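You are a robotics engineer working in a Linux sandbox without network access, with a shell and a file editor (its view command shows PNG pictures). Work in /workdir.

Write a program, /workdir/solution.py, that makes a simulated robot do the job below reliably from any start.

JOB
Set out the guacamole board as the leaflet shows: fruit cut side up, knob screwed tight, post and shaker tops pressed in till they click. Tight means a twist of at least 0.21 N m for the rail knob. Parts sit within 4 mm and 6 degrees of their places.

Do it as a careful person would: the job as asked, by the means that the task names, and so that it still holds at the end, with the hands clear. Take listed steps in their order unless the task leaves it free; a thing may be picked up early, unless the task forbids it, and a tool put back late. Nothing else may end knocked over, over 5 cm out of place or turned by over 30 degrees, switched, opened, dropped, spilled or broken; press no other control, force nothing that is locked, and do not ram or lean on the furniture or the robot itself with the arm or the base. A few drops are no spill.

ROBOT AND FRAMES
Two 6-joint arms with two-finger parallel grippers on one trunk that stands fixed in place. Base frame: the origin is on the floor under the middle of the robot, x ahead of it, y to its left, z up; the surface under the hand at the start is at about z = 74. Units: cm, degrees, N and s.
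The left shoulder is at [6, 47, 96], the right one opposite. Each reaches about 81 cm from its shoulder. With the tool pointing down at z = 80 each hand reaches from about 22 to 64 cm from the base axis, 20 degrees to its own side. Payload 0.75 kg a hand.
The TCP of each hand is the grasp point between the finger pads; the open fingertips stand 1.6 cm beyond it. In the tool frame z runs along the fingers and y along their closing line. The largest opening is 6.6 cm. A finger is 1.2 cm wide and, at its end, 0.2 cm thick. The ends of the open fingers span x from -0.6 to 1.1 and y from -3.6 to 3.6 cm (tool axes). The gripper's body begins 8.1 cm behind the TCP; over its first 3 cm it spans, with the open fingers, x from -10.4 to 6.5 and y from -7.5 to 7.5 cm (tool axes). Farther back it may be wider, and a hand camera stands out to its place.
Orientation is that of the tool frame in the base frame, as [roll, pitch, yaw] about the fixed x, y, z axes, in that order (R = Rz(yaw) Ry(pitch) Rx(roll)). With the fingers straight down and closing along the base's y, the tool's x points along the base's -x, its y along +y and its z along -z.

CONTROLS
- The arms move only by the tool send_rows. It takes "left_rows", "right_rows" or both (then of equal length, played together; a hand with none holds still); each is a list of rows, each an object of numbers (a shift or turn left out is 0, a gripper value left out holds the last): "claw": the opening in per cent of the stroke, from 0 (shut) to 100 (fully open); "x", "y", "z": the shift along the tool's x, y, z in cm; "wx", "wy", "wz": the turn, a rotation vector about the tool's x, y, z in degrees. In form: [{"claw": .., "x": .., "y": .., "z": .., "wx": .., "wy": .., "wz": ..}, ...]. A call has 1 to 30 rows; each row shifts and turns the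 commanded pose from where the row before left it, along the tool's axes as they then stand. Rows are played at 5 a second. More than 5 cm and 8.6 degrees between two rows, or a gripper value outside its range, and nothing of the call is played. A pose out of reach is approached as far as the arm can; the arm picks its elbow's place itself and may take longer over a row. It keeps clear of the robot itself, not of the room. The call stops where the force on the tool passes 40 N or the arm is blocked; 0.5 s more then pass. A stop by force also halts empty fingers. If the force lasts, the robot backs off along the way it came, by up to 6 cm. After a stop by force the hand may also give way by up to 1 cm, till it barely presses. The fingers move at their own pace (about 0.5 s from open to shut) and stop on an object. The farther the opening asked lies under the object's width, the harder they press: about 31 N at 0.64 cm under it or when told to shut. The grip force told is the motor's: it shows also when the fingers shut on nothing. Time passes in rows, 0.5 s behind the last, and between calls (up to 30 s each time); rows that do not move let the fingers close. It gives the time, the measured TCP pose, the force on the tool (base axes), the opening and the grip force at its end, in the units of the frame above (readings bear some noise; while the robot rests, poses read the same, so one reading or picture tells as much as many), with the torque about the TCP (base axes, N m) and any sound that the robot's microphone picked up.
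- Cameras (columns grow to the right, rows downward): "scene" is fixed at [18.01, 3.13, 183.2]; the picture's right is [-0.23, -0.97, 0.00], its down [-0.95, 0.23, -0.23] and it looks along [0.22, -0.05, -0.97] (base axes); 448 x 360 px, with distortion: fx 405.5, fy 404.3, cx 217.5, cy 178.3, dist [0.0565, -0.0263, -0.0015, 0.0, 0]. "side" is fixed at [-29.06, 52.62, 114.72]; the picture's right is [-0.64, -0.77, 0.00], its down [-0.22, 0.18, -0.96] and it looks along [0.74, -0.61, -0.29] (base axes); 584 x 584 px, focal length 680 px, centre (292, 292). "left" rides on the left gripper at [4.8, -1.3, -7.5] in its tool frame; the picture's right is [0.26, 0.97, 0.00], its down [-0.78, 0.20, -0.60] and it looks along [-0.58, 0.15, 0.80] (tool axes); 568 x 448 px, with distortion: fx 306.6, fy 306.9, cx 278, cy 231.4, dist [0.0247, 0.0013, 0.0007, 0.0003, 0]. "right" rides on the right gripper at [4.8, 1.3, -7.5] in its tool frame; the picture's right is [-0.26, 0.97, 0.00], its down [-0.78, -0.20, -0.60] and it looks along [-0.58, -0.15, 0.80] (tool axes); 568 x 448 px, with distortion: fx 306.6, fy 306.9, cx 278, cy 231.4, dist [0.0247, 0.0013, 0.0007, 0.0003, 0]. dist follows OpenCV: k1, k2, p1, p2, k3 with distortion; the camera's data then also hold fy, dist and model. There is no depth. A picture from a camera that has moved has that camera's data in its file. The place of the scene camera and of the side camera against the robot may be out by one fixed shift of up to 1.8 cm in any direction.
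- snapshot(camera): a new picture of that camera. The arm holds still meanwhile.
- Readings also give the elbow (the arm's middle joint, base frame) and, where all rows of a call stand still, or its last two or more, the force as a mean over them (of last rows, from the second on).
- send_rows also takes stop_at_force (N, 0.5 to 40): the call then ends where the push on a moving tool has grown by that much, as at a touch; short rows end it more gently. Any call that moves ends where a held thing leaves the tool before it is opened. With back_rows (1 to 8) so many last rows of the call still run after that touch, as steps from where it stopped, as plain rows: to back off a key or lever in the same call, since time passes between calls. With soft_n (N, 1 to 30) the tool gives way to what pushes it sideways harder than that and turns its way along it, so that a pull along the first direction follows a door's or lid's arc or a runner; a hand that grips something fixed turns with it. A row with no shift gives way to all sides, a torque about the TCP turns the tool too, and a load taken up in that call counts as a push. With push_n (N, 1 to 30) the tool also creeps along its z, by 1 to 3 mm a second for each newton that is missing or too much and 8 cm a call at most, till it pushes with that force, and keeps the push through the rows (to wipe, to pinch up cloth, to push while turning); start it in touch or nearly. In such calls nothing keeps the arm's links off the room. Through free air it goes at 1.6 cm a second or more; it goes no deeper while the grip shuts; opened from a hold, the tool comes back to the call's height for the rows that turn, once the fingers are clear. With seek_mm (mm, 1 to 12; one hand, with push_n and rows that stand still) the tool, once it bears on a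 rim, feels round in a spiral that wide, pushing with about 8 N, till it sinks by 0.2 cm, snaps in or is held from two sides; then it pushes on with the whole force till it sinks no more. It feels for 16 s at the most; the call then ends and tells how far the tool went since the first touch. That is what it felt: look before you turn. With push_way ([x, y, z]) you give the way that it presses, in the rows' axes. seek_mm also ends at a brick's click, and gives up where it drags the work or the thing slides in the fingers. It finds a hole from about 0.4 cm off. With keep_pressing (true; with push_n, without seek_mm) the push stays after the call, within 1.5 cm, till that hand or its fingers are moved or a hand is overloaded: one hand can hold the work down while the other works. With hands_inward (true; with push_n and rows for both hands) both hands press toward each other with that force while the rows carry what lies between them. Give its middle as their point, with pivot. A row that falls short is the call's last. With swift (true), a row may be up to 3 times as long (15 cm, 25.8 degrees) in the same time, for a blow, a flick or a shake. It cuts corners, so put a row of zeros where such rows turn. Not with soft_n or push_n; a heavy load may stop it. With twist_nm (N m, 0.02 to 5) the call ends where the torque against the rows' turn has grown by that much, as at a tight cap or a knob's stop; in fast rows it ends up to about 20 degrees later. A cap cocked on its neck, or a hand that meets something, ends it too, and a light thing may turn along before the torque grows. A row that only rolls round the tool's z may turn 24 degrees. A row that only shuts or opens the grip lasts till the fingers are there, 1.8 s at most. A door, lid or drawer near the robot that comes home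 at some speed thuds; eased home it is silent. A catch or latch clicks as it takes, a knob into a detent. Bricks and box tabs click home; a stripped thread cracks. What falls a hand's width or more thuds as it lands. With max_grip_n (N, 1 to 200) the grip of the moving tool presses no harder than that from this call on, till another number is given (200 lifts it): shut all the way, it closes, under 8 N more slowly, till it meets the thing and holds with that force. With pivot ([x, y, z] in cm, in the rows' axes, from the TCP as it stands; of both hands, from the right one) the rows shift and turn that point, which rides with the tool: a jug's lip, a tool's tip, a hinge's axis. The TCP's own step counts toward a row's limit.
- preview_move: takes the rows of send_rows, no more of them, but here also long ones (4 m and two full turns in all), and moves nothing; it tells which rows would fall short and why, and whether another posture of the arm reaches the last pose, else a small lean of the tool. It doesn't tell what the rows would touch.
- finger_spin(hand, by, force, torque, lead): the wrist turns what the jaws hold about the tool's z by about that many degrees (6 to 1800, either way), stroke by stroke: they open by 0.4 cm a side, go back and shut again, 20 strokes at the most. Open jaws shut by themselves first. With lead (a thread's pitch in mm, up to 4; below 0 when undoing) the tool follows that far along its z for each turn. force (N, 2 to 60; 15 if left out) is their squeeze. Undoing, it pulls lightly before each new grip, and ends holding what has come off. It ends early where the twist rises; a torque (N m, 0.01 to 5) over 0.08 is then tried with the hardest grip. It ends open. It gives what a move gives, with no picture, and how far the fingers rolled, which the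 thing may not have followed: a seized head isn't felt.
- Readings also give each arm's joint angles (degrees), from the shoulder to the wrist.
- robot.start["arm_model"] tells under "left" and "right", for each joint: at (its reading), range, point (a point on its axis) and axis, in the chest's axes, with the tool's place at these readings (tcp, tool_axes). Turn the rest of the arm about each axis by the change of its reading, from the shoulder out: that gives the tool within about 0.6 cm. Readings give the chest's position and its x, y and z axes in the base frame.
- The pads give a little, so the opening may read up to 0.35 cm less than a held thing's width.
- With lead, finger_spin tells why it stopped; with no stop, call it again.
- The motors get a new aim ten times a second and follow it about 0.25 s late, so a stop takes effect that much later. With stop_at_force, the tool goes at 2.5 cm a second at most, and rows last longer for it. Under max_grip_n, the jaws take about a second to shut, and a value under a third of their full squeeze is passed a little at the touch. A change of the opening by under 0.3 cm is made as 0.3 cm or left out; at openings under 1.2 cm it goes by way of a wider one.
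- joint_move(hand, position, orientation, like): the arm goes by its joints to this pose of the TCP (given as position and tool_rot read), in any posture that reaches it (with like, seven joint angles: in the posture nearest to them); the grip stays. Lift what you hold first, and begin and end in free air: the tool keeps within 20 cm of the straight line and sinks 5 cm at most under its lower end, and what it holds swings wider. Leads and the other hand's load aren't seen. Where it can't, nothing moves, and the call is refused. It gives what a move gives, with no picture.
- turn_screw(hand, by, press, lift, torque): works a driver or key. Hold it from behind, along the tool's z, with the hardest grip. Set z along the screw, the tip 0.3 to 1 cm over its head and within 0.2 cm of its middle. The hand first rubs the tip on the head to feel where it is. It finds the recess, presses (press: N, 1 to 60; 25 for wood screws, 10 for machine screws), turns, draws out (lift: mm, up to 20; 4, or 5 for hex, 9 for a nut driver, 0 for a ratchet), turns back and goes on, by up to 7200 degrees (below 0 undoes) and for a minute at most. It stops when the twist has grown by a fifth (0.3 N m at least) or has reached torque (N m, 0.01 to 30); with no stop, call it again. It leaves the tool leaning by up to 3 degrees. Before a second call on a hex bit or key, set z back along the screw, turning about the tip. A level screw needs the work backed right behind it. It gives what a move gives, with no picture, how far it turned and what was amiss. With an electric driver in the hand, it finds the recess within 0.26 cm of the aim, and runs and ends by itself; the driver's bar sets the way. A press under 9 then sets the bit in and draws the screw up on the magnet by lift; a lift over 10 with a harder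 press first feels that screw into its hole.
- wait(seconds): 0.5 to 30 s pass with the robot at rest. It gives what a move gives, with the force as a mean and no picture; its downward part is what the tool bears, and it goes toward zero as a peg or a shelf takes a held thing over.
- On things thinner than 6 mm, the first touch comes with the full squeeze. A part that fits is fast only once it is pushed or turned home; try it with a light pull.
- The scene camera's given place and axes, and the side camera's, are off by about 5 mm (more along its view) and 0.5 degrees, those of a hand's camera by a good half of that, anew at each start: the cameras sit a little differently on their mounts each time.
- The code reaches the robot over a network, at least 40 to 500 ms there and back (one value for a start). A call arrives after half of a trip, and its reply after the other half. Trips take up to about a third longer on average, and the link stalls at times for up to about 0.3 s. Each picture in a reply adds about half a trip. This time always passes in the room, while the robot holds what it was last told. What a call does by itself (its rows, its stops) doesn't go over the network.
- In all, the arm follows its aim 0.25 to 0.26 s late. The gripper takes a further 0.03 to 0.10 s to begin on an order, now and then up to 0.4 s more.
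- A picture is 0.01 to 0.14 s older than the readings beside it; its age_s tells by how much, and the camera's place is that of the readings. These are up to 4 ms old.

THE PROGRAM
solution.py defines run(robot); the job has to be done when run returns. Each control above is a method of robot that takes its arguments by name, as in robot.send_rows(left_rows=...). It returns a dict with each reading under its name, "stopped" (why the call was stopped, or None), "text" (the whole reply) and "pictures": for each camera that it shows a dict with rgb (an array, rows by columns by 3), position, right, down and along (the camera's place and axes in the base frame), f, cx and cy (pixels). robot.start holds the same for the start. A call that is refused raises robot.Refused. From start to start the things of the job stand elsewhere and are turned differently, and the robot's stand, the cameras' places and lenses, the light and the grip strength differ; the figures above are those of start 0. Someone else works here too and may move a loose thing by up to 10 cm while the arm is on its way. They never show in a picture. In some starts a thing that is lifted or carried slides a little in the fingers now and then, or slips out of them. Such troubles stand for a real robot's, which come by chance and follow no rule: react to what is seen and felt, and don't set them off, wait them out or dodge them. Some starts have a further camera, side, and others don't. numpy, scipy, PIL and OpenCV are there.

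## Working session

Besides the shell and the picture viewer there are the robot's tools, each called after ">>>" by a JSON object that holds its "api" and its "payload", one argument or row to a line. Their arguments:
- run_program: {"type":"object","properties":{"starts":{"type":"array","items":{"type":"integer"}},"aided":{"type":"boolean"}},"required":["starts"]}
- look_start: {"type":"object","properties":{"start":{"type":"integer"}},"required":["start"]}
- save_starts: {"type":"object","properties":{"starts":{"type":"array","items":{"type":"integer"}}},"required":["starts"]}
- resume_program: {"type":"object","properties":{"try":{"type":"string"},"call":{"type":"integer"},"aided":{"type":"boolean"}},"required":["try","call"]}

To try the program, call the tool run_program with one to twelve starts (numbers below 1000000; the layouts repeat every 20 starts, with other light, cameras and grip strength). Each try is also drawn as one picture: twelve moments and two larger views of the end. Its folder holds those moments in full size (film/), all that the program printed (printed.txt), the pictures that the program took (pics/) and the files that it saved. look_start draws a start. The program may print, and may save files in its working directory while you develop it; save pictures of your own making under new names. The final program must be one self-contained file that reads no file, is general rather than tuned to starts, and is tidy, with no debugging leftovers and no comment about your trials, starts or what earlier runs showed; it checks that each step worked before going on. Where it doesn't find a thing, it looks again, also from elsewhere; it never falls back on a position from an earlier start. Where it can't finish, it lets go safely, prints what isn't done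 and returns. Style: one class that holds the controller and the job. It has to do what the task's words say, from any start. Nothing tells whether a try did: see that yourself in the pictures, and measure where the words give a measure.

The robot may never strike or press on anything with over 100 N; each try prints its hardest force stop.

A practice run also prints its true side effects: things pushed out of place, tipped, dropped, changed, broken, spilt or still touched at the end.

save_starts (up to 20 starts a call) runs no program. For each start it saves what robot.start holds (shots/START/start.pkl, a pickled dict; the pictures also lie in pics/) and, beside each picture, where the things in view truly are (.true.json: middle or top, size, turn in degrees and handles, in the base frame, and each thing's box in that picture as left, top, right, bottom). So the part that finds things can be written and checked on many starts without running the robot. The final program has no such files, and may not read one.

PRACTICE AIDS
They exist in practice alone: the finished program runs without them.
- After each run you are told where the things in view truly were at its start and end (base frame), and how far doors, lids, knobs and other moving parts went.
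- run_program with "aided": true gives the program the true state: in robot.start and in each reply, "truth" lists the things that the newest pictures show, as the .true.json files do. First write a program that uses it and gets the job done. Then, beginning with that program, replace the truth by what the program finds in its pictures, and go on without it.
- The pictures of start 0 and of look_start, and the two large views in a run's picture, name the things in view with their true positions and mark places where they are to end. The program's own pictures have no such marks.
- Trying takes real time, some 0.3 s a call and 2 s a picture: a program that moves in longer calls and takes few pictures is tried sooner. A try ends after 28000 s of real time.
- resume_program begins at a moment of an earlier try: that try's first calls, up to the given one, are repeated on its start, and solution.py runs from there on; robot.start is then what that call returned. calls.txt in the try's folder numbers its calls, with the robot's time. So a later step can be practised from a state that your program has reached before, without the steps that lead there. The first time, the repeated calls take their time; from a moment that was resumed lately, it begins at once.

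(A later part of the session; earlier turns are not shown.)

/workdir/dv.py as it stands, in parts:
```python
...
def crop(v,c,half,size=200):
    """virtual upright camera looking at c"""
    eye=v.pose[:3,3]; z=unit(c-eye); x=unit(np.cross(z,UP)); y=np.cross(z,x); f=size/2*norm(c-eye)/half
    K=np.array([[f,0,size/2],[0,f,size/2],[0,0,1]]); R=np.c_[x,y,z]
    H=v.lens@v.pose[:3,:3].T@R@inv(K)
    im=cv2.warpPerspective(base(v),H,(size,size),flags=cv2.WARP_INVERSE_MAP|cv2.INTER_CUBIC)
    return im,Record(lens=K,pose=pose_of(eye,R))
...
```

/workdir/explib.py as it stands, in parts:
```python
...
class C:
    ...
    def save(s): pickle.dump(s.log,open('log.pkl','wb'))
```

```bash
cd /workdir && cmp solution.py solution_037.py && ls runs/037_start606 runs/037_start606/film; cat runs/037_start606/printed.txt; ls *.py; tail -5 runs/037_start606/calls.txt; grep -ci click runs/037_start606/calls.txt; grep -n -i 'PLACES\|SEATS' src/*.py | head -20
```

```text
runs/037_start606:
calls.txt
film
film.png
pics
printed.txt
solution.py

runs/037_start606/film:
00_0s.png
01_42s.png
02_113s.png
03_201s.png
04_298s.png
05_459s.png
06_612s.png
07_754s.png
08_881s.png
09_1013s.png
10_1138s.png
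11_1266s.png
Trying again: the cilantro cup slipped out of the fingers.
The board is set out.
build.py
cv.py
dr.py
dv.py
ed.py
err.py
err2.py
exp.py
exp411.py
exp_a.py
exp_drop.py
exp_end.py
exp_j.py
exp_k.py
exp_survey.py
explib.py
fr.py
inn.py
kn.py
lg.py
lib.py
mont.py
mv.py
pv.py
rg.py
rp.py
solution.py
solution_033.py
solution_034.py
solution_037.py
st.py
sv.py
747 1249.5 s send_rows
748 1249.6 s snapshot
749 1253.4 s send_rows
750 1253.6 s snapshot
751 1265.9 s send_rows
0
src/a_geo.py:106:    pose, axes, places = pose_of(SHOULDER[side]), [], []
src/a_geo.py:109:        places.append(pose[:3, 3])
src/a_geo.py:112:    return pose @ pose_of(turn=(0, 90, 0)), np.array(axes), np.array(places)
src/a_geo.py:117:    pose, axes, places = chain(side, joints)
src/a_geo.py:118:    return (np.cross(pose[:3, 3] - places, force) * axes).sum(1) / 100
src/a_geo.py:123:    pose, axes, places = chain(side, joints)
src/a_geo.py:124:    lumps = ((2, places[1:3].mean(0), .8), (3, places[2:4].mean(0), .75),
src/a_geo.py:128:        lever = place - places[:count]
src/d_ctl.py:239:        _, axes, places = chain(arm.side, joints)
src/d_ctl.py:240:        joints[:3] += np.linalg.solve(np.radians(np.cross(axes[:3], place - places[:3])).T, shift)
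src/d_ctl.py:249:            _, axes, places = chain(arm.side, joints)
src/d_ctl.py:251:            slopes = np.radians(np.cross(axes[:3], place - places[:3]))
src/e_see.py:53:        """The best matches of a thing, standing in one of the poses, round some places on the table."""
src/e_see.py:89:    def vacant(self, thing, places):
src/e_see.py:91:        ahead, aside, _ = (places - self.board()[:3, 3]).T
src/e_see.py:94:            free &= norm(places[:, :2] - sighting[:2], axis=1) > 1.2
src/e_see.py:97:                behind, aside, _ = carry(inv(other.pose), places).T
src/e_see.py:100:                apart = norm(places[:, :2] - middle_of(other.shape, other.pose)[:2], axis=1)
```

View /workdir/runs/037_start613/film.png

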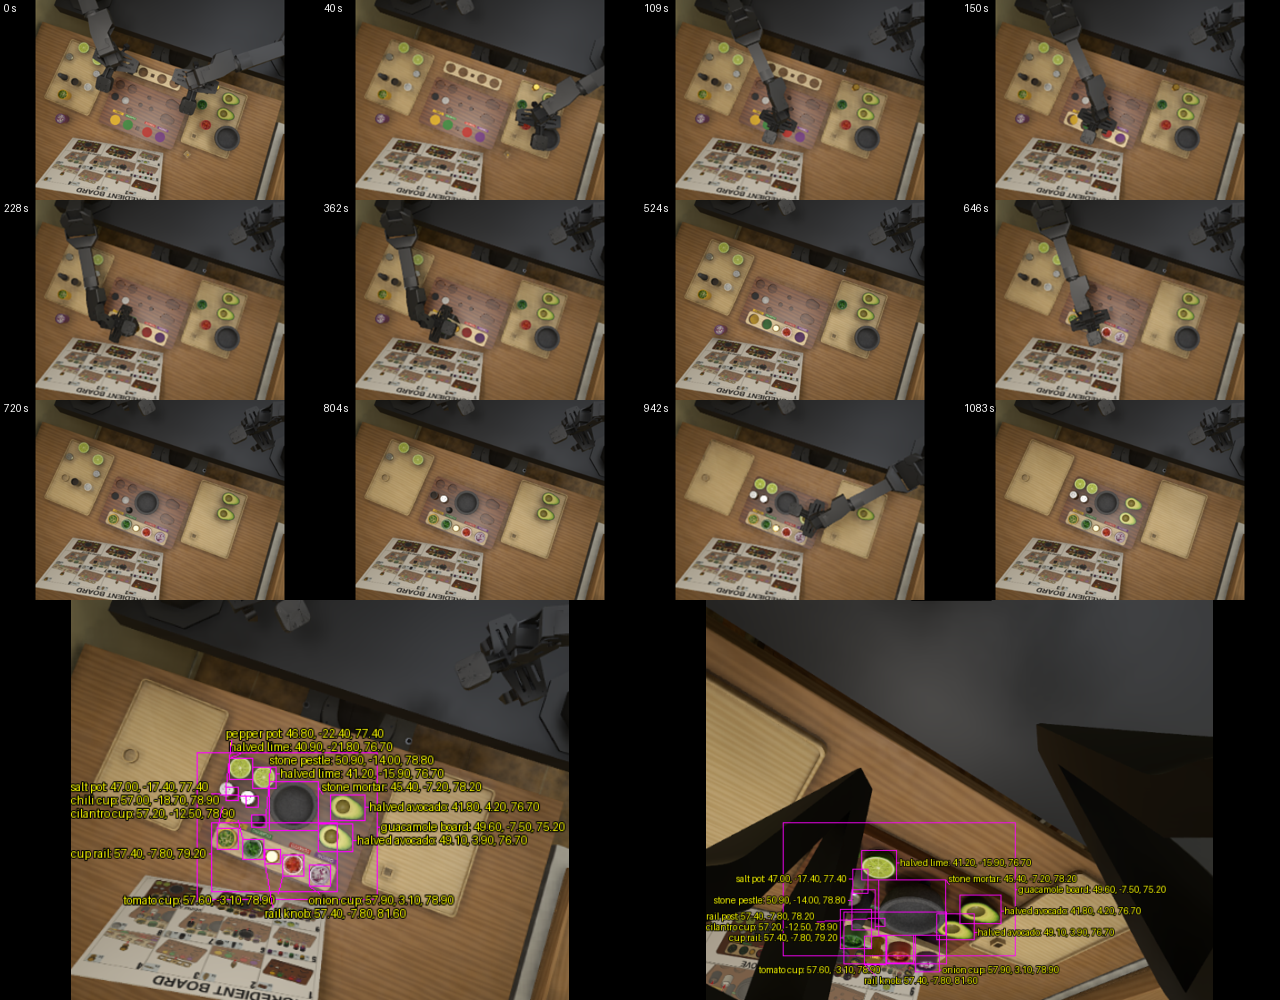

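```bash
cd /workdir && sed -n 1,330p solution.py
```

```text
"""Sets out the guacamole board as its leaflet shows.

Every part has a small solid model whose outline is fitted to the pictures. The board's own
markings tell where the hands truly are, and the fingers' edges where their cameras sit.
Lengths are in cm, angles in degrees, poses are 4 x 4 matrices in the base frame.
"""
import re
from contextlib import suppress
from itertools import groupby, product
from types import SimpleNamespace

import cv2
import numpy as np
from numpy.linalg import inv, norm
from scipy.spatial.transform import Rotation

# A plain bag of attributes that equals only itself.
Record = type('Record', (SimpleNamespace,), {'__eq__': object.__eq__, '__hash__': object.__hash__})

UP = np.array([0., 0., 1.])
SHOULDER = {'left': np.array([6., 47., 96.]), 'right': np.array([6., -47., 96.])}
UPPER_ARM, FOREARM, HAND = 30.594, 30., 20.
STROKE = 6.6


# ---------------------------------------------------------------- poses and arm kinematics

def rot(vector):
    return cv2.Rodrigues(np.radians(np.asarray(vector, float)))[0]


def rotvec(matrix):
    return Rotation.from_matrix(matrix[:3, :3]).as_rotvec(degrees=True)


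def pose_of(position=(0, 0, 0), turn=(0, 0, 0)):
    """A pose from a position and a rotation (vector or matrix)."""
    pose = np.eye(4)
    pose[:3, :3] = turn[:3, :3] if np.ndim(turn) == 2 else rot(turn)
    pose[:3, 3] = position
    return pose


def level(position, yaw=0.):
    return pose_of(position, (0, 0, yaw))


def yaw_of(pose):
    return np.degrees(np.arctan2(pose[1, 0] - pose[0, 1], pose[0, 0] + pose[1, 1]))


def tilt_of(pose):
    return np.degrees(np.arccos(np.clip(pose[2, 2], -1, 1)))


def levelled(pose):
    """The pose set upright if it nearly is."""
    return level(pose[:3, 3] + (pose[:3, 2] - UP) * 2, yaw_of(pose)) if tilt_of(pose) < 12 else pose


def wrap(angle, period=360.):
    return (angle + period / 2) % period - period / 2


def unit(vectors):
    return vectors / (norm(vectors, axis=-1, keepdims=True) + 1e-12)


def carry(pose, points):
    return np.asarray(points, float) @ pose[:3, :3].T + pose[:3, 3]


def shifted(pose, shift):
    return pose_of(pose[:3, 3] + shift, pose)


def twist(change, centre=np.zeros(3)):
    """The motion that turns by change[3:] about centre and shifts by change[:3]."""
    turn = rot(change[3:])
    return pose_of(centre - turn @ centre + change[:3], turn)


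def difference(goal, pose):
    return np.r_[goal[:3, 3] - pose[:3, 3], rotvec(goal[:3, :3] @ pose[:3, :3].T)]


def tool_pose(position, yaw=0., lean=0., roll=0.):
    """The tool pointing down and leaning forward along yaw, then rolled about its own z."""
    return pose_of(position, rot((0, 0, yaw)) @ rot((0, 180 - lean, 0)) @ rot((0, 0, roll)))


def joints_of(side, poses):
    """Waist, shoulder, elbow bend, forearm roll, wrist bend and hand roll for one or many tool poses."""
    x, y, z = np.moveaxis(poses[..., :3, 3] - HAND * poses[..., :3, 2] - SHOULDER[side], -1, 0)
    waist = np.arctan2(y, x)
    bend = np.arccos(np.clip((x**2 + y**2 + z**2 - UPPER_ARM**2 - FOREARM**2) / (2 * UPPER_ARM * FOREARM), -1, 1))
    rise = np.arctan2(z, np.hypot(x, y)) + np.arctan2(FOREARM * np.sin(bend), UPPER_ARM + FOREARM * np.cos(bend))
    forearm = Rotation.from_euler('ZY', np.c_[waist.ravel(), (bend - rise + np.pi / 2).ravel()]).inv().as_matrix()
    hand = np.moveaxis(forearm.reshape(waist.shape + (3, 3)) @ poses[..., :3, :3], (-2, -1), (0, 1))
    return np.degrees(np.stack([waist, -rise, bend, np.arctan2(hand[1, 2], hand[0, 2]),
                                np.arccos(np.clip(hand[2, 2], -1, 1)), np.arctan2(hand[2, 1], -hand[2, 0])], -1))


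def chain(side, joints):
    """The tool pose, and each joint's axis and place."""
    pose, axes, places = pose_of(SHOULDER[side]), [], []
    for angle, axis, length in zip(joints, (2, 1, 1, 0, 1, 0), (0, UPPER_ARM, FOREARM, 0, HAND, 0)):
        axes.append(pose[:3, axis])
        places.append(pose[:3, 3])
        turn = rot(np.eye(3)[axis] * angle)
        pose = pose @ pose_of(turn[:, 0] * length, turn)
    return pose @ pose_of(turn=(0, 90, 0)), np.array(axes), np.array(places)


def joint_torques(side, joints, force):
    """What a force at the TCP asks of each joint (N m)."""
    pose, axes, places = chain(side, joints)
    return (np.cross(pose[:3, 3] - places, force) * axes).sum(1) / 100


def weight_torques(side, joints, load):
    """What the arm's weight and a load (kg) ask of each joint (N m)."""
    pose, axes, places = chain(side, joints)
    lumps = ((2, places[1:3].mean(0), .8), (3, places[2:4].mean(0), .75),
             (6, carry(pose, (-1, 0, -11)), .9), (6, pose[:3, 3], load))
    torques = np.zeros(6)
    for count, place, mass in lumps:
        lever = place - places[:count]
        torques[:count] += .098 * mass * (lever[:, 0] * axes[:count, 1] - lever[:, 1] * axes[:count, 0])
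    return torques


# ---------------------------------------------------------------- shapes of the parts

def circle(radius=1., centre=(0, 0), count=36):
    angles = np.arange(count) * 2 * np.pi / count
    return centre + radius * np.c_[np.cos(angles), np.sin(angles)]


def oblong(half_x=1., half_y=1., centre=(0, 0), corner=0.):
    angles = np.radians(np.linspace(0, 90, 7) if corner else [45])
    return centre + np.vstack([
        np.multiply(signs, (half_x - corner, half_y - corner))
        + corner * np.c_[np.cos(angles + k * np.pi / 2), np.sin(angles + k * np.pi / 2)]
        for k, signs in enumerate(((1, 1), (-1, 1), (-1, -1), (1, -1)))])


def egg(half_x, half_y, centre=(0, 0), taper=.23, fullness=.1):
    """An avocado's outline, with the pointed end toward +y."""
    x, y = circle(count=48).T
    return centre + np.c_[half_x * x * (1 - taper * y + fullness * y * y), half_y * y]


def spread(starts, ends, spacing):
    """Points spread evenly along segments, with each one's direction and segment number."""
    counts = np.maximum(1, np.round(norm(ends - starts, axis=1) / spacing)).astype(int)
    which = np.repeat(np.arange(len(starts)), counts)
    share = np.concatenate([(np.arange(n) + .5) / n for n in counts])[:, None]
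    return starts[which] + share * (ends - starts)[which], unit(ends - starts)[which], which


def piece(section, *profile, at=(0, 0)):
    """A convex section that is scaled by a profile of (scale, height) pairs."""
    scales, heights = np.array(profile, float).T
    sides = unit(np.roll(section, -1, 0) - section) @ np.array([[0, -1], [1, 0]])
    rings = np.array([np.c_[at + s * section, np.full(len(section), z)] for s, z in profile])
    return Record(at=np.array(at), scales=scales, heights=heights, rings=rings, sides=sides,
                  extents=(sides * section).sum(1), round=np.ptp(norm(section, axis=1)) < 1e-6 and len(section) > 8)


def lip(radius, height, rounding=.14):
    """The end of a profile with a rounded upper edge."""
    return (radius - rounding, height - rounding) + circle(rounding, count=12)[:4]


def solid(*pieces, hollows=(), marks=(), spacing=.35, core=None, **facts):
    """A part's model: its pieces and hollows, the lines marked on its top, and all edges that may show.

    Its core is some points inside it, at which a picture shows the part's colour from any side.
    """
    edges = []
    for p in pieces:
        onward = np.roll(p.rings, -1, 1)
        faces = unit(np.cross(onward[:-1] - p.rings[:-1], p.rings[1:] - p.rings[:-1]))
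        lid = np.broadcast_to(UP, faces[:1].shape)
        stack = np.concatenate([-lid, faces, lid])
        for group in ((p.rings, onward, stack[:-1], stack[1:]),
                      (p.rings[:-1], p.rings[1:], faces, np.roll(faces, 1, 1))):
            starts, ends, one, other = (g.reshape(-1, 3) for g in group)
            points, ways, which = spread(starts, ends, spacing)
            edges.append(np.stack([points, ways, one[which], other[which]]))
    height = max(p.heights[-1] for p in pieces)
    for mark in marks:
        ring = np.c_[mark, np.full(len(mark), height)]
        points, ways, _ = spread(ring, np.roll(ring, -1, 0), min(spacing, .45))
        edges.append(np.stack([points, ways, UP + 0 * ways, UP + 0 * ways]))
    points, ways, one, other = np.concatenate(edges, 1)
    corners = np.vstack([p.rings[:, ::1 + len(p.sides) // 18].reshape(-1, 3) for p in pieces])
    if core is None:
        core = .6 * corners[::1 + len(corners) // 17] + .24 * height * UP
    return Record(pieces=pieces, hollows=hollows, points=points, ways=ways, one=one, other=other,
                  height=height, corners=corners, core=core,
                  sharp=((one * other).sum(1) < .8) | (one[:, 2] * other[:, 2] == 1),
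                  radius=norm(corners[:, :2], axis=1).max(), **facts)


def piece_distance(p, points):
    flat, z = points[..., :2] - p.at, points[..., 2]
    scale = np.interp(z, p.heights, p.scales)
    if p.round:
        aside = np.hypot(flat[..., 0], flat[..., 1]) - scale
    else:
        aside = (flat @ p.sides.T - scale[..., None] * p.extents).max(-1)
    above = np.maximum(z - p.heights[-1], p.heights[0] - z)
    return np.hypot(np.maximum(aside, 0), np.maximum(above, 0)) + np.minimum(np.maximum(aside, above), 0)


def distance(shape, points):
    """How far points (in the part's frame) lie outside the part; below zero inside."""
    outside = np.min([piece_distance(p, points) for p in shape.pieces], 0)
    return np.max([outside] + [-piece_distance(p, points) for p in shape.hollows], 0)


def outline(shape, pose, eye):
    """Points and directions of the edges that show from the eye."""
    sight = unit(carry(inv(pose), eye) - shape.points)
    one, other = (sight * shape.one).sum(1) > 0, (sight * shape.other).sum(1) > 0
    shown = np.flatnonzero((one != other) | (shape.sharp & one))
    if len(shape.pieces) > 1:
        rays = shape.points[shown, None] + sight[shown, None] * np.geomspace(.08, 5, 14)[:, None]
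        shown = shown[distance(shape, rays).min(1) > -.02]
    ways = np.where(shape.sharp[shown, None], shape.ways[shown],
                    unit(np.cross(shape.one[shown] + shape.other[shown], sight[shown])))
    return carry(pose, shape.points[shown]), ways @ pose[:3, :3].T


def holds(width, point, leans=range(-150, 151, 5), yaws=(0,), depth=.7, cant=0., cost=0.):
    """Ways to pinch a part at a point that lies some depth behind the fingertips, as tool poses in its frame."""
    return [Record(width=width, cost=cost,
                   pose=level(point, yaw) @ pose_of(turn=(cant, 0, 0)) @ tool_pose((0, 0, 0), 0, lean)
                   @ pose_of(depth * UP - FINGERTIP)) for lean in leans for yaw in yaws]


def spare_holds(width, *heights):
    """Holds from all sides at some heights of a part, for when it has fallen over."""
    return [hold for z in heights for hold in holds(width, (0, 0, z), range(-180, 180, 10), depth=.5, cost=10)]


def end_holds(shape, depth):
    """Holds by both ends of a part, for when it lies so that the fingers can't get at its sides."""
    return [hold for cant in (90, -90) for hold in holds(shape.height, shape.height / 2 * UP,
                                                         range(0, shape.period or 1, 10), (0,), depth, cant, 15)]


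FINGERTIP = np.array([.3, 0., 1.55])
TABLE, TRAY_FLOOR, THICKNESS = 74., .5, 2.35
TABLE_FRONT, TABLE_SIDE = 25., 59.                      # from the board's middle; walls and furniture lie beyond
RAIL_X, RAIL_Z = 7.8, 2.2
CUP_Y = {'tomato cup': 4.7, 'onion cup': 10.9, 'cilantro cup': -4.7, 'chili cup': -10.9}    # from the knob outward
POT_AT = {'salt pot': (-2.2, -10.), 'pepper pot': (-2.2, -15.)}
LIME_AT = ((-8.2, -8.8), (-8.2, -14.8))
AVOCADO_AT = ((-.8, 11.25), (-8., 11.25))
PESTLE_AT, MORTAR_AT = (1.6, -6.4), (-4.2, 0.)
FLAT_SPOTS = ((1.5, -1.5), (1.5, 1.5), (1.5, 4.8), (-8.8, 4.3), (-8.6, -3.8), (-4.8, 6.3))
FEET = -circle(3., count=3)
ROUND, SQUARE = circle(), oblong()

BOARD = solid(
    piece(oblong(11.48, 18, corner=1.6), (1, -2.2), (1, 0)), spacing=1.,
    marks=[circle(2.3, (RAIL_X, y)) for y in CUP_Y.values()] + [oblong(.55, 2.6, (4.1, y)) for y in CUP_Y.values()]
    + [oblong(.83, .83, (RAIL_X, 0)), circle(1.47, PESTLE_AT, 28)]
    + [circle(1.77, at) for at in POT_AT.values()] + [circle(2.16, at) for at in LIME_AT]
    + [circle(1, MORTAR_AT + foot, 24) for foot in FEET] + [egg(2.2, 3.3, at) for at in AVOCADO_AT])
RAIL = solid(piece(oblong(2.9, 14, corner=1.2), (1, 0), (1, 1.2)), spacing=.5, period=180, mass=.08,
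             marks=[circle(2.27, (0, y)) for y in CUP_Y.values()] + [oblong(.85, .85)],
             hollows=[piece(ROUND, (2.27, -9), (2.27, 9), at=(0, y)) for y in CUP_Y.values()])
POST = solid(piece(SQUARE, (.7, 0), (.8, .1), (.8, 1)), piece(SQUARE, (1.21, 1), (1.21, 3.2)),
             piece(SQUARE, (.8, 3.2), (.8, 4.2), (.65, 4.37)),
             piece(circle(count=16), (.39, 4.37), (.39, 5.62), (.3, 5.72)),
             core=np.c_[circle(.12, count=8), (5.1, 5.45) * 4], spacing=.25, period=90, mass=.02)
KNOB = solid(piece(ROUND, (1.26, 0), (1.26, .3), (.7, .6)), piece(ROUND, (.7, .6), (.7, 2.05)),
             piece(ROUND, (1.5, 2.05), (1.5, 3.4), (1.23, 3.7)),
             core=np.c_[circle(.7, count=12), (2.2, 3.) * 6], spacing=.25, period=0, mass=.05)
CUP = solid(piece(ROUND, (2., 0), (2.17, .17), *lip(2.17, 5.2)), marks=[circle(1.95)],
            core=np.c_[circle(1.1, count=12), (1, 2) * 6], period=0, mass=.06)
MORTAR = solid(piece(circle(count=60), (2.38, 1.26), (4.26, 2.33), (5.02, 3.91), (5.35, 5.66), (5.21, 5.88)),
               *[piece(circle(count=16), (.63, 0), (.8, .25), (.8, 1.1), (.8, 2.1), at=foot) for foot in FEET],
               marks=[circle(4.42, count=60)], spacing=.45, period=120, mass=.4)
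PESTLE = solid(piece(ROUND, (.8, 0), (1.25, .3), (1.42, .7), (.92, 6.5), (.8, 6.8), (.4, 7)),
               core=np.c_[circle(.5, count=8), (2.5, 3.5) * 4], period=0, mass=.07)
POT = solid(piece(ROUND, (1.58, 0), (1.68, .1), (1.71, 4.2)), marks=[circle(1.42)], period=0, mass=.04)
TOP = solid(piece(ROUND, (1.35, 0), (1.35, .7)), piece(ROUND, (1.73, .7), (1.75, 1.6), (1.52, 2)), period=0, mass=.02)
LIME = solid(piece(ROUND, (1.1, 0), (1.8, .65), (2.23, 1.45), *lip(2.47, 2.78)), marks=[circle(2.08)],
             period=0, mass=.04)
AVOCADO = solid(piece(egg(2.52, 3.88, taper=.27, fullness=.12), (.42, 0), (.72, .65), (.9, 1.45), (1, 2.7)),
                marks=[circle(1.58, (0, -1), 28)], spacing=.45, period=360, mass=.07)
TRAY = solid(piece(oblong(15.5, 11.5, corner=1.5), (1, 0), (1, 1.1)), marks=[oblong(15, 11, corner=1)],
             hollows=[piece(oblong(14.9, 10.9), (1, TRAY_FLOOR), (1, 30))], spacing=1.2, period=180)
LEAFLET = solid(piece(oblong(.15, 21.1), (1, 0), (1, 29.8)), spacing=1.5, period=360)

# How each part may be held, and with how many newtons.
HOLDS = {
    RAIL: (31, holds(5.1, (0, 0, .95), range(0, 41, 5), depth=.4) + holds(5.8, (0, 0, .95), range(0, 46, 5), (90,), .4)
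           + [hold for y in (7.84, -7.84) for hold in holds(1.9, (0, y, .95), range(0, 61, 5), depth=.4, cost=2)]),
    POST: (31, holds(2.4, (0, 0, 2.5)) + holds(.75, (0, 0, 5.3), range(-120, 121, 10), range(0, 90, 15), .5, cost=4)
           + holds(3., (0, 0, 2.), range(-150, 151, 10), (45,), cost=8) + end_holds(POST, .4)),
    KNOB: (31, holds(2.9, (0, 0, 3.)) + spare_holds(2.9, 2.6) + end_holds(KNOB, 0)),
    CUP: (31, holds(4.3, (0, 0, 4.65), range(-40, 41, 5)) + holds(4.3, (0, 0, 4.65), range(-70, 71, 5), cost=1)
          + spare_holds(4.3, .8, 2.6, 4.4) + end_holds(CUP, -.8)),
    MORTAR: (31, [hold for turn in range(10, 61, 10) for side in (1, -1)      # with one foot in the camera's view
                  for hold in holds(1.1, rot((0, 0, turn * side)) @ (0, 4.65 * side, 5), range(25, 46, 5),
                                    (turn * side,), 1.4, -14 * side)]),
    PESTLE: (31, holds(2., (0, 0, 5.6), depth=1.) + spare_holds(2.3, 3.5)),
    POT: (31, holds(3.3, (0, 0, 3.4), depth=1.) + spare_holds(3.3, .7, 2.) + end_holds(POT, -.4)),
    TOP: (31, holds(3.45, (0, 0, 1.6), depth=.6) + spare_holds(3.45, 1.15)),
    LIME: (4, holds(5., (0, 0, 2.6), depth=1.2)),
    AVOCADO: (4, holds(5.2, (0, -.8, 2.6), yaws=(90, -90), depth=1.3)
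              + [hold for cant in (16, -16)
                 for hold in holds(5., (0, -.8, 2.6), range(-60, 61, 10), (90, -90), 1.7, cant, 6)])}

# Cuts through a finger: z, least and most x, and its inner and outer y from the fingertip's face.
FINGER = np.array([[1.55, -.16, .82, 0, .26], [-2, -1.43, 1.54, .36, 1.78], [-3, -1.8, 1.75, .46, 2.25],
                   [-4.4, -2.3, 2., .6, 3.5], [-6, -2.8, 2.3, .75, 3.6]])
CAMERA_MOUNT = {'left': pose_of((4.82, -1.27, -7.5), (-31.13, -24., 72.4)),
                'right': pose_of((4.82, 1.27, -7.5), (-25.66, -33.4, 100.78))}


def grasps_of(shape):
    """A part's holds from all sides that look alike: tables of tool poses in its frame, of widths and of costs."""
    sides = [level((0, 0, 0), yaw) for yaw in range(0, 360, shape.period or 10)]
```

```bash
cd /workdir && cat src/h_job.py | grep -v '#DBG'
```

```text
    # ------------------------------------------------------------ the job

    def sits(self, thing, aside=.35, above=.35, degrees=5):
        """Whether a thing is known to be in its place, within some limits."""
        if thing.pose is None:
            return False
        pose = inv(self.board() @ thing.place) @ thing.pose
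        turn = abs(wrap(yaw_of(pose), thing.shape.period)) if thing.shape.period else 0
        return norm(pose[:2, 3]) < aside and pose[2, 3] < above and max(tilt_of(pose), turn) < degrees

    def inspect(self, thing):
        """Measures a thing from two sides; if it is gone, it counts as lost."""
        if thing.pose is not None:
            if not self.refind(thing, self.look_round(thing, middle_of(thing.shape, thing.pose), 45, 20, 2)):
                thing.bad_sightings.append(thing.pose[:3, 3])
                self.lose(thing)

    def carry_leg(self, thing, leg):
        """Takes a thing to its place or to a stopover. True if it is seen to stand there."""
        arm, seated, seat = leg.arm, self.sits(thing), self.seat_cup if thing.shape is CUP else self.seat
        ahead = unit(-(leg.target @ leg.grasp)[:3, 0] * (1, 1, 0))      # the way in which the camera tells least
        asides = (-.15, -.45, -.15, .15) if thing.shape is MORTAR else (0, 0, .22, -.22)
        self.pick(thing, leg)
        if not leg.final:
            self.set_down(arm, leg.target)
        elif seated or any(seat(arm, leg.target, aside * ahead) for aside in asides):
            if thing in (self.catch, self.rail) and self.can_press(arm):
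                self.press_home(arm)
            if thing is self.catch and not thing.clicked:
                thing.bad_grips.append(self.tool(arm))
            self.let_go(arm)
        else:
            raise InterruptedError(f'the {thing.name} did not go in')
        seen = self.refind(thing, [self.look(arm)])
        return seen and (self.sits(thing) or not leg.final)

    def back_out(self, arm):
        """Gets a hand clear after a mishap. What it holds goes back, as upright as there is room for, or else down."""
        for share in (0, 0, .5, 1):
            with suppress(InterruptedError):
                self.rise(arm, 3)
                if arm.held:
                    shape, slip = arm.held.shape, difference(arm.picked_at @ arm.grip, arm.origin)
                    pose = twist(share * slip * (0, 0, 0, 1, 1, 1), middle_of(shape, arm.origin)) @ arm.origin
                    pose = shifted(pose, (lowest(shape, arm.origin) - lowest(shape, pose)) * UP)
                    self.set_down(arm, inv(self.board()) @ pose)
                return
        if arm.held:
            self.rise(arm, self.intrusion(self.relief(arm.held), arm.held.pose[None], arm.held.shape.points)[0, 0], 1)
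            self.let_go(arm)

    def try_leg(self, thing, leg):
        """Carries a thing as planned; after a mishap the hand gets clear, and the thing is measured anew."""
        planned = thing.pose @ leg.grasp
        try:
            if self.carry_leg(thing, leg):
                return
        except InterruptedError as trouble:
            print(f'Trying again: {trouble}.')
            carried = leg.arm.held
            thing.bad_grips.append(self.board() @ leg.target @ leg.grasp if carried else planned)
            self.back_out(leg.arm)
            if carried:
                self.doubt += .005 * FIRST_DOUBT
                self.tour(leg.arm, VIEWPOINTS[:2])
        self.inspect(thing)

    def make_room(self, thing):
        """Sets aside a waiting part that stands too close to a thing for the fingers. True if there is one."""
        gaps = {other: distance(other.shape, carry(inv(other.pose) @ thing.pose, thing.shape.points)).min()
                for other in self.known(thing) if other in self.steps and not self.sits(other, 1, 1, 15)}
        for other in sorted(gaps, key=gaps.get):
            leg = gaps[other] < 3 and self.plan(other, aside=True)
            if leg:
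                self.try_leg(other, leg)
                return True
        return False

    def bring(self, thing):
        """Brings a thing to its place, with new grips and new looks as needed. True once it is seen to sit there."""
        stumped = False
        for tries_left in range(11, -1, -1):
            if thing.pose is None and not self.hunt(thing):
                return False
            if self.sits(thing) and (thing.clicked or thing is not self.catch):
                return True
            if not tries_left or self.reading['time'] > PATIENCE:
                return False
            if thing.shape is MORTAR:
                self.find_feet(thing)
            elif thing.shape in (CUP, POT) and tilt_of(thing.pose) > 45:
                self.find_mouth(thing)
            if thing.pose is None:
                continue
            leg = self.plan(thing)
            if leg:
                self.try_leg(thing, leg)
            elif stumped and not self.make_room(thing):
                return False
            else:
                self.inspect(thing)
                stumped = thing.pose is not None
        return False

    def stroke_for(self, knob):
        """The arm and the tool poses (in the knob's frame) of the longest easy clockwise turn about the knob."""
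        grasps, relief, strokes = grasps_of(KNOB)[0], self.relief(knob, self.post), []
        for arm in self.arms:
            costs = self.grasp_costs(arm, knob, knob.pose, relief)
            worst = costs
            for count in range(1, 13):
                worst = np.maximum(worst, np.roll(costs, count, 1))
                hold, side = np.unravel_index(worst.argmin(), worst.shape)
                strokes.append((worst.min() + 30 / count, arm, grasps[hold, side], 10 * count))
        return min(strokes, key=lambda stroke: stroke[0])[1:]

    def screw(self, knob):
        """Runs the knob down with a light grip, and tightens it with a firm one. True once it holds against that."""
        def turned(angle):
            return self.board() @ level((RAIL_X, 0, height), -angle) @ grasp

        def stroke(grip, step, limit):
            """One turn, and back with open fingers. True if the knob resisted with the limit's twist."""
            angles = np.linspace(0, sweep_angle, int(sweep_angle / step) + 2)[1:31]
            self.jaws(arm, 0, max_grip_n=grip)
            if self.width(arm) < 2.3:
                self.jaws(arm, 5)
                return False
            self.follow(arm, [shifted(turned(angle), -.4 * UP) for angle in angles], twist_nm=limit)
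            resisted = 'torque' in str(self.stopped) or self.reading[arm.side + '_torque'][2] > limit
            reached = -yaw_of(self.tool(arm) @ inv(turned(0)))
            if resisted and limit == TIGHT:
                self.press_home(arm)
            self.jaws(arm, 5)
            self.follow(arm, [turned(angle) for angle in np.linspace(reached, 0, 3 + int(abs(reached) / 7.5))[1:]])
            return resisted

        height, seat, knob.pose = knob.place[2, 3], RAIL_Z + RAIL.height, self.board() @ knob.place
        arm, grasp, sweep_angle = self.stroke_for(knob)
        self.park(self.arms[arm is self.left])
        self.travel(arm, shifted(turned(0), 3 * UP), 5)
        self.move(arm, turned(0), pace=1.5)
        firm, held_firm = False, 0
        for count in range(45):
            view = self.look(arm)
            found = self.measure(knob, [view], self.board() @ level((RAIL_X, 0, height)), [.05, .05, .3, 1, 1, 1],
                                 (9, 6, 4, 3, 2, 2))
            knob.pose = found.pose
            height = np.clip(knob.pose[2, 3] - TABLE - THICKNESS, seat, knob.place[2, 3] + .15)
            if held_firm == 2 or found.quality < .2:
                break
            resisted = stroke(200, 3, TIGHT) if firm else stroke(16, 7.5, SNUG)
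            held_firm = held_firm + 1 if firm and resisted else 0
            firm = resisted or count > 30
        self.rise(arm, 4.5)
        return held_firm == 2 and height < seat + .45

    def press_post(self):
        """Presses the post home again by the knob's top. True if it clicks, or if the rail is seen to lie low."""
        relief, pose = self.relief(self.knob, self.post), self.board() @ level((RAIL_X, 0, RAIL_Z + RAIL.height))
        costs = {arm: self.grasp_costs(arm, self.knob, pose, relief) for arm in self.arms}
        arm = min(costs, key=lambda arm: costs[arm].min())
        tool = pose @ grasps_of(KNOB)[0].reshape(-1, 4, 4)[costs[arm].argmin()]
        tip = FINGERTIP + (np.clip(-4 * tool[2, 0], -.5, .5), 0, 0)
        self.park(self.arms[arm is self.left])
        self.travel(arm, shifted(tool, carry(pose, (KNOB.height + 1.5) * UP) - carry(tool, tip)), 0)
        self.look(arm)
        top = carry(self.board(), (RAIL_X, 0, RAIL_Z + RAIL.height + KNOB.height))
        self.settle(arm, tip, top, .2)
        self.lower(arm, tip, top[2] - .2)
        self.press(arm, 26)
        if not self.post.clicked:
            self.press(arm, 32)
        self.rise(arm, 4.5)
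        if not self.post.clicked:
            self.refind(self.rail, self.look_round(self.rail, pose[:3, 3], 40, 22, 2))
            self.post.clicked = self.sits(self.rail, above=.25)
        return self.post.clicked

    def do_step(self, thing):
        """One step of the leaflet. True if it is seen, heard or felt to be done."""
        self.catch = thing if thing.shape is TOP else self.post
        if thing is self.post and self.knob.done:
            return self.press_post()
        self.glance()
        if thing is not self.knob:
            return self.bring(thing)
        for _ in range(2):
            if not self.bring(thing):
                break
            if self.screw(thing):
                return True
            self.inspect(thing)
        return False

    def attempt(self, thing):
        try:
            thing.done = self.do_step(thing)
        except InterruptedError as trouble:
            print(f'The {thing.name} has to wait: {trouble}.')
            thing.done = False
            for arm in self.arms:
                self.back_out(arm)

    def work(self):
        """Goes through the steps that are left; each waits for the one that it builds on.

        A cup that rubs on the rail may lever the post out of its catch, so that is pressed again after the cups.
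        """
        left = [thing for thing in self.steps if not thing.done]
        last_cup = [thing for thing in left if thing.shape is CUP][-1:]
        for thing in left:
            if (thing.base is None or thing.base.done) and self.reading['time'] < PATIENCE:
                self.attempt(thing)
                if self.knob.done and (thing in last_cup or not self.post.clicked):
                    self.attempt(self.post)

    def review(self):
        """Looks the board over from both sides; a part that no longer sits in its place counts as not done."""
        views = []
        for y in (11, 4, -4, -11):
            views += self.look_round(None, carry(self.board(), (0, y, 3)), 55, 27, 2)
        views = [view for view in views if view.anchored]
        for thing in self.steps[::-1]:
            if thing.done and not any(other.done and other.base is thing for other in self.steps):
                limits = .36 if thing.shape is CUP else .45, .6, 8
                if not (self.refind(thing, views) and self.sits(thing, *limits)):
                    self.inspect(thing)
                    thing.done = self.sits(thing, *limits)

    def run(self):
        try:
            self.survey()
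            for _ in range(3):
                self.work()
                self.review()
                if all(thing.done for thing in self.steps) or self.reading['time'] > PATIENCE:
                    break
        except InterruptedError as trouble:
            print(f'Giving up: {trouble}.')
        for arm in self.arms:
            with suppress(InterruptedError):
                if arm.held:
                    self.back_out(arm)
                self.park(arm)
        left = [thing.name for thing in self.steps if not thing.done]
        print('Not done: ' + ', '.join(left) + '.' if left else 'The board is set out.')


def run(robot):
    Job(robot).run()
```

```bash
cd /workdir && cat > tmp/chk37.py <<'E'
import numpy as np
# board, rail, onion, tomato, cilantro, chili, mortar, pestle, avo, lime, avo, lime, salt, pepper, post ; turns board, rail, avo, avo
D={
606:("54.0 -3.7 61.8 -3.5 61.6 7.4 61.7 1.2 61.9 -8.2 61.9 -14.4 49.8 -3.9 55.8 -10.2 53.0 7.6 46.3 -18.8 45.5 7.3 46.2 -12.7 52.1 -13.8 52.2 -18.8 61.8 -3.5",(-88,-89,91,92)),
619:("54.6 -9.2 62.4 -8.7 61.5 2.2 62.0 -4.0 62.7 -13.4 63.1 -19.6 50.5 -9.5 56.6 -15.6 53.1 1.8 47.2 -24.6 45.7 1.5 47.0 -18.6 53.0 -19.4 53.4 -24.3 62.4 -8.7",(-86,-86,93,95)),
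600:("48.9 -8.7 56.6 -9.0 57.1 1.8 56.8 -4.4 56.5 -13.8 56.3 -19.9 44.7 -8.5 50.2 -15.2 41.2 2.8 40.0 -23.2 48.5 2.7 40.3 -17.1 46.3 -18.6 46.0 -23.7 56.6 -9.0",(-92,88,89,88)),
601:("42.7 -3.7 50.5 -3.1 49.5 7.7 50.0 1.6 50.9 -7.8 51.4 -14.0 38.4 -4.0 44.8 -10.0 41.1 7.4 35.5 -19.1 33.9 6.8 35.3 -13.1 41.3 -13.9 41.7 -18.9 50.5 -3.1",(-85,95,92,93)),
603:("48.1 -4.9 55.8 -4.8 55.8 6.1 55.9 -0.1 55.9 -9.5 56.0 -15.7 43.8 -4.8 49.7 -11.3 47.2 6.4 39.8 -13.6 39.9 6.3 40.0 -19.6 46.0 -14.9 46.0 -19.9 55.9 -4.8",(-90,90,87,90)),
604:("48.5 -7.7 56.3 -7.2 55.6 3.6 56.0 -2.5 56.6 -11.9 56.9 -18.1 44.4 -8.0 50.5 -14.1 47.1 3.3 40.8 -17.0 39.9 2.9 41.2 -23.0 46.9 -17.9 47.2 -22.8 56.3 -7.3",(-86,93,94,91)),
607:("52.8 -2.3 60.5 -2.4 60.4 8.5 60.4 2.3 60.6 -7.1 60.6 -13.3 48.7 -2.3 54.3 -8.7 52.1 8.9 44.4 -11.2 44.9 8.9 44.4 -16.9 50.4 -12.3 50.4 -17.3 60.6 -2.4",(-90,-90,90,90)),
608:("48.8 -8.8 56.6 -8.5 56.0 2.4 56.3 -3.7 56.8 -13.2 57.1 -19.3 44.6 -8.9 50.6 -15.1 47.6 2.4 41.1 -23.7 40.4 2.1 40.9 -17.9 46.9 -18.9 47.1 -23.9 56.6 -8.5",(-88,-87,92,92)),
609:("47.7 -7.5 55.5 -7.4 55.3 3.5 55.4 -2.7 55.7 -12.2 55.8 -18.3 43.4 -7.4 49.4 -13.9 47.0 3.8 39.7 -22.1 39.7 3.7 39.6 -16.4 45.6 -17.5 45.6 -22.5 55.5 -7.4",(-90,91,91,90)),
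613:("49.6 -7.5 57.4 -7.8 57.9 3.1 57.6 -3.1 57.2 -12.5 57.0 -18.7 45.4 -7.2 50.9 -14.0 41.8 4.2 40.9 -21.8 49.1 3.9 41.2 -15.9 47.0 -17.4 46.8 -22.4 57.4 -7.8",(-92,88,88,86)),
616:("48.3 -7.7 56.1 -8.1 56.7 2.8 56.4 -3.5 55.8 -12.9 55.4 -19.0 44.0 -7.5 49.6 -14.2 47.8 3.7 39.4 -22.0 40.6 3.9 39.8 -16.2 45.6 -17.7 45.4 -22.6 56.1 -8.1",(-93,87,87,88)),
626:("54.0 -3.8 61.8 -3.5 61.5 7.4 61.6 1.2 61.9 -8.2 62.1 -14.4 49.7 -3.8 55.7 -10.1 53.0 7.5 46.4 -18.6 45.8 7.2 46.0 -12.7 52.0 -13.9 52.2 -18.8 61.8 -3.5",(-88,-88,92,91)),
}
names='rail onion tomato cilantro chili mortar pestle avo lime avo lime salt pepper post'.split()
P=dict(rail=[(7.8,0)],onion=[(7.8,10.9)],tomato=[(7.8,4.7)],cilantro=[(7.8,-4.7)],chili=[(7.8,-10.9)],mortar=[(-4.2,0)],pestle=[(1.6,-6.4)],avo=[(-.8,11.25),(-8,11.25)],lime=[(-8.2,-8.8),(-8.2,-14.8)],salt=[(-2.2,-10)],pepper=[(-2.2,-15)],post=[(7.8,0)])
for k,(s,t) in D.items():
    a=np.array(s.split(),float).reshape(-1,2); z=(a[1:]-a[0])@[1,1j]
    def errs(y): return np.array([min(abs(q*np.exp(-1j*np.radians(y))-complex(*p)) for p in P[n]) for n,q in zip(names,z)])
    y=min(t[0]+90+np.linspace(-.5,.5,21),key=lambda y:(errs(y)[[6,11,12,13]]**2).sum())
    e=errs(y); w=e.argmax()
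    print(k,'worst %.1f mm (%s)'%(10*e[w],names[w]),'turns',[ (x-t[0]+90)%180-90 for x in t[1:]])
E
./py tmp/chk37.py
./py - <<'E'
from PIL import Image, ImageDraw
import glob
S=[606,619,600,601,603,604,607,608,609,613,616,626]
W=Image.new('RGB',(4*480,3*380))
for i,s in enumerate(S):
    f=sorted(glob.glob(f'/workdir/runs/037_start{s}/film/11_*'))[0]
    im=Image.open(f).convert('RGB'); w,h=im.size
    im=im.crop((int(w*.2),int(h*.25),int(w*.8),int(h*.85))).resize((480,380),Image.LANCZOS)
    ImageDraw.Draw(im).text((4,4),str(s),fill='yellow')
    W.paste(im,((i%4)*480,(i//4)*380))
W.save('/workdir/tmp/end37.png')
E
```

```text
606 worst 2.0 mm (avo) turns [-1, -1, 0]
619 worst 2.0 mm (avo) turns [0, -1, 1]
600 worst 2.2 mm (avo) turns [0, 1, 0]
601 worst 2.0 mm (lime) turns [0, -3, -2]
603 worst 2.4 mm (lime) turns [0, -3, 0]
604 worst 2.0 mm (avo) turns [-1, 0, -3]
607 worst 3.0 mm (onion) turns [0, 0, 0]
608 worst 2.4 mm (onion) turns [1, 0, 0]
609 worst 2.8 mm (lime) turns [1, 1, 0]
613 worst 3.0 mm (avo) turns [0, 0, -2]
616 worst 2.6 mm (avo) turns [0, 0, 1]
626 worst 3.0 mm (lime) turns [0, 0, -1]
```

View /workdir/tmp/end37.png

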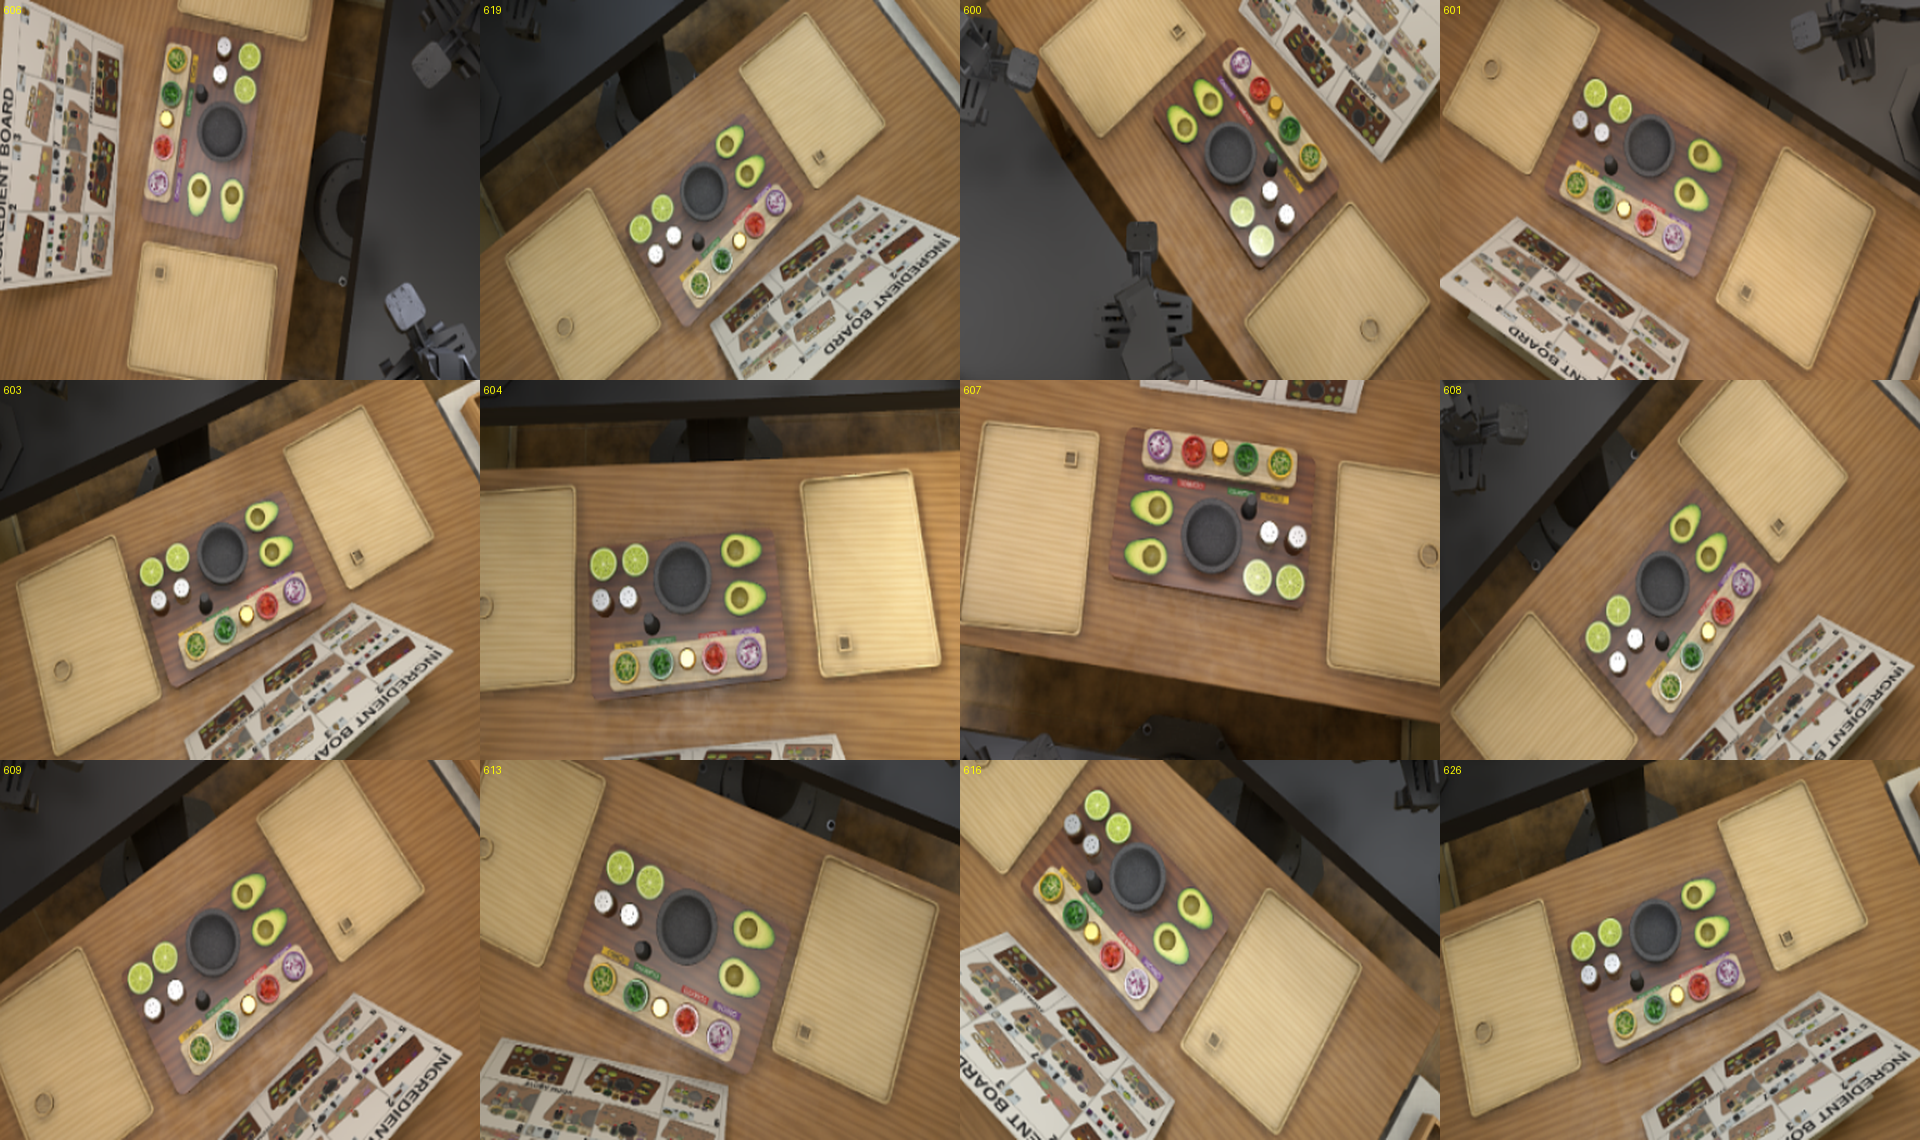

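```bash
cd /workdir && cmp solution.py runs/037_start606/solution.py && echo same; grep -nE "open\(|pickle|imwrite|truth|np\.load" solution.py; grep -c '^class ' solution.py; grep -n '^class \|TIGHT\|SNUG' solution.py | head; grep -n -B6 -A2 'stopped on its way' solution.py
```

```text
same
1
565:SNUG, TIGHT = .13, .3                                   # N m against the knob's turn
571:class Job:
1672:            if resisted and limit == TIGHT:
1692:            resisted = stroke(200, 3, TIGHT) if firm else stroke(16, 7.5, SNUG)
1400-        clear = (poses[:, 2, 3] + self.intrusion(self.relief(arm.held), poses, points)[:, -1]).max() + 1.3
1401-        clear += 4 * arm.held.shape.mass if arm.held else 0
1402-        path[:, 2, 3] = np.maximum(np.linspace(start[2, 3], goal[2, 3], len(path)), clear)
1403-        rise = self.line(start, shifted(start, (clear - start[2, 3]) * UP), pace=pace) if clear > start[2, 3] else []
1404-        fall = self.line(path[-1], goal, pace=pace) if clear > goal[2, 3] else []
1405-        if not self.follow(arm, rise + list(path) + fall, width):
1406:            raise InterruptedError('the arm was stopped on its way')
1407-
1408-    def jaws(self, arm, width, **options):
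```

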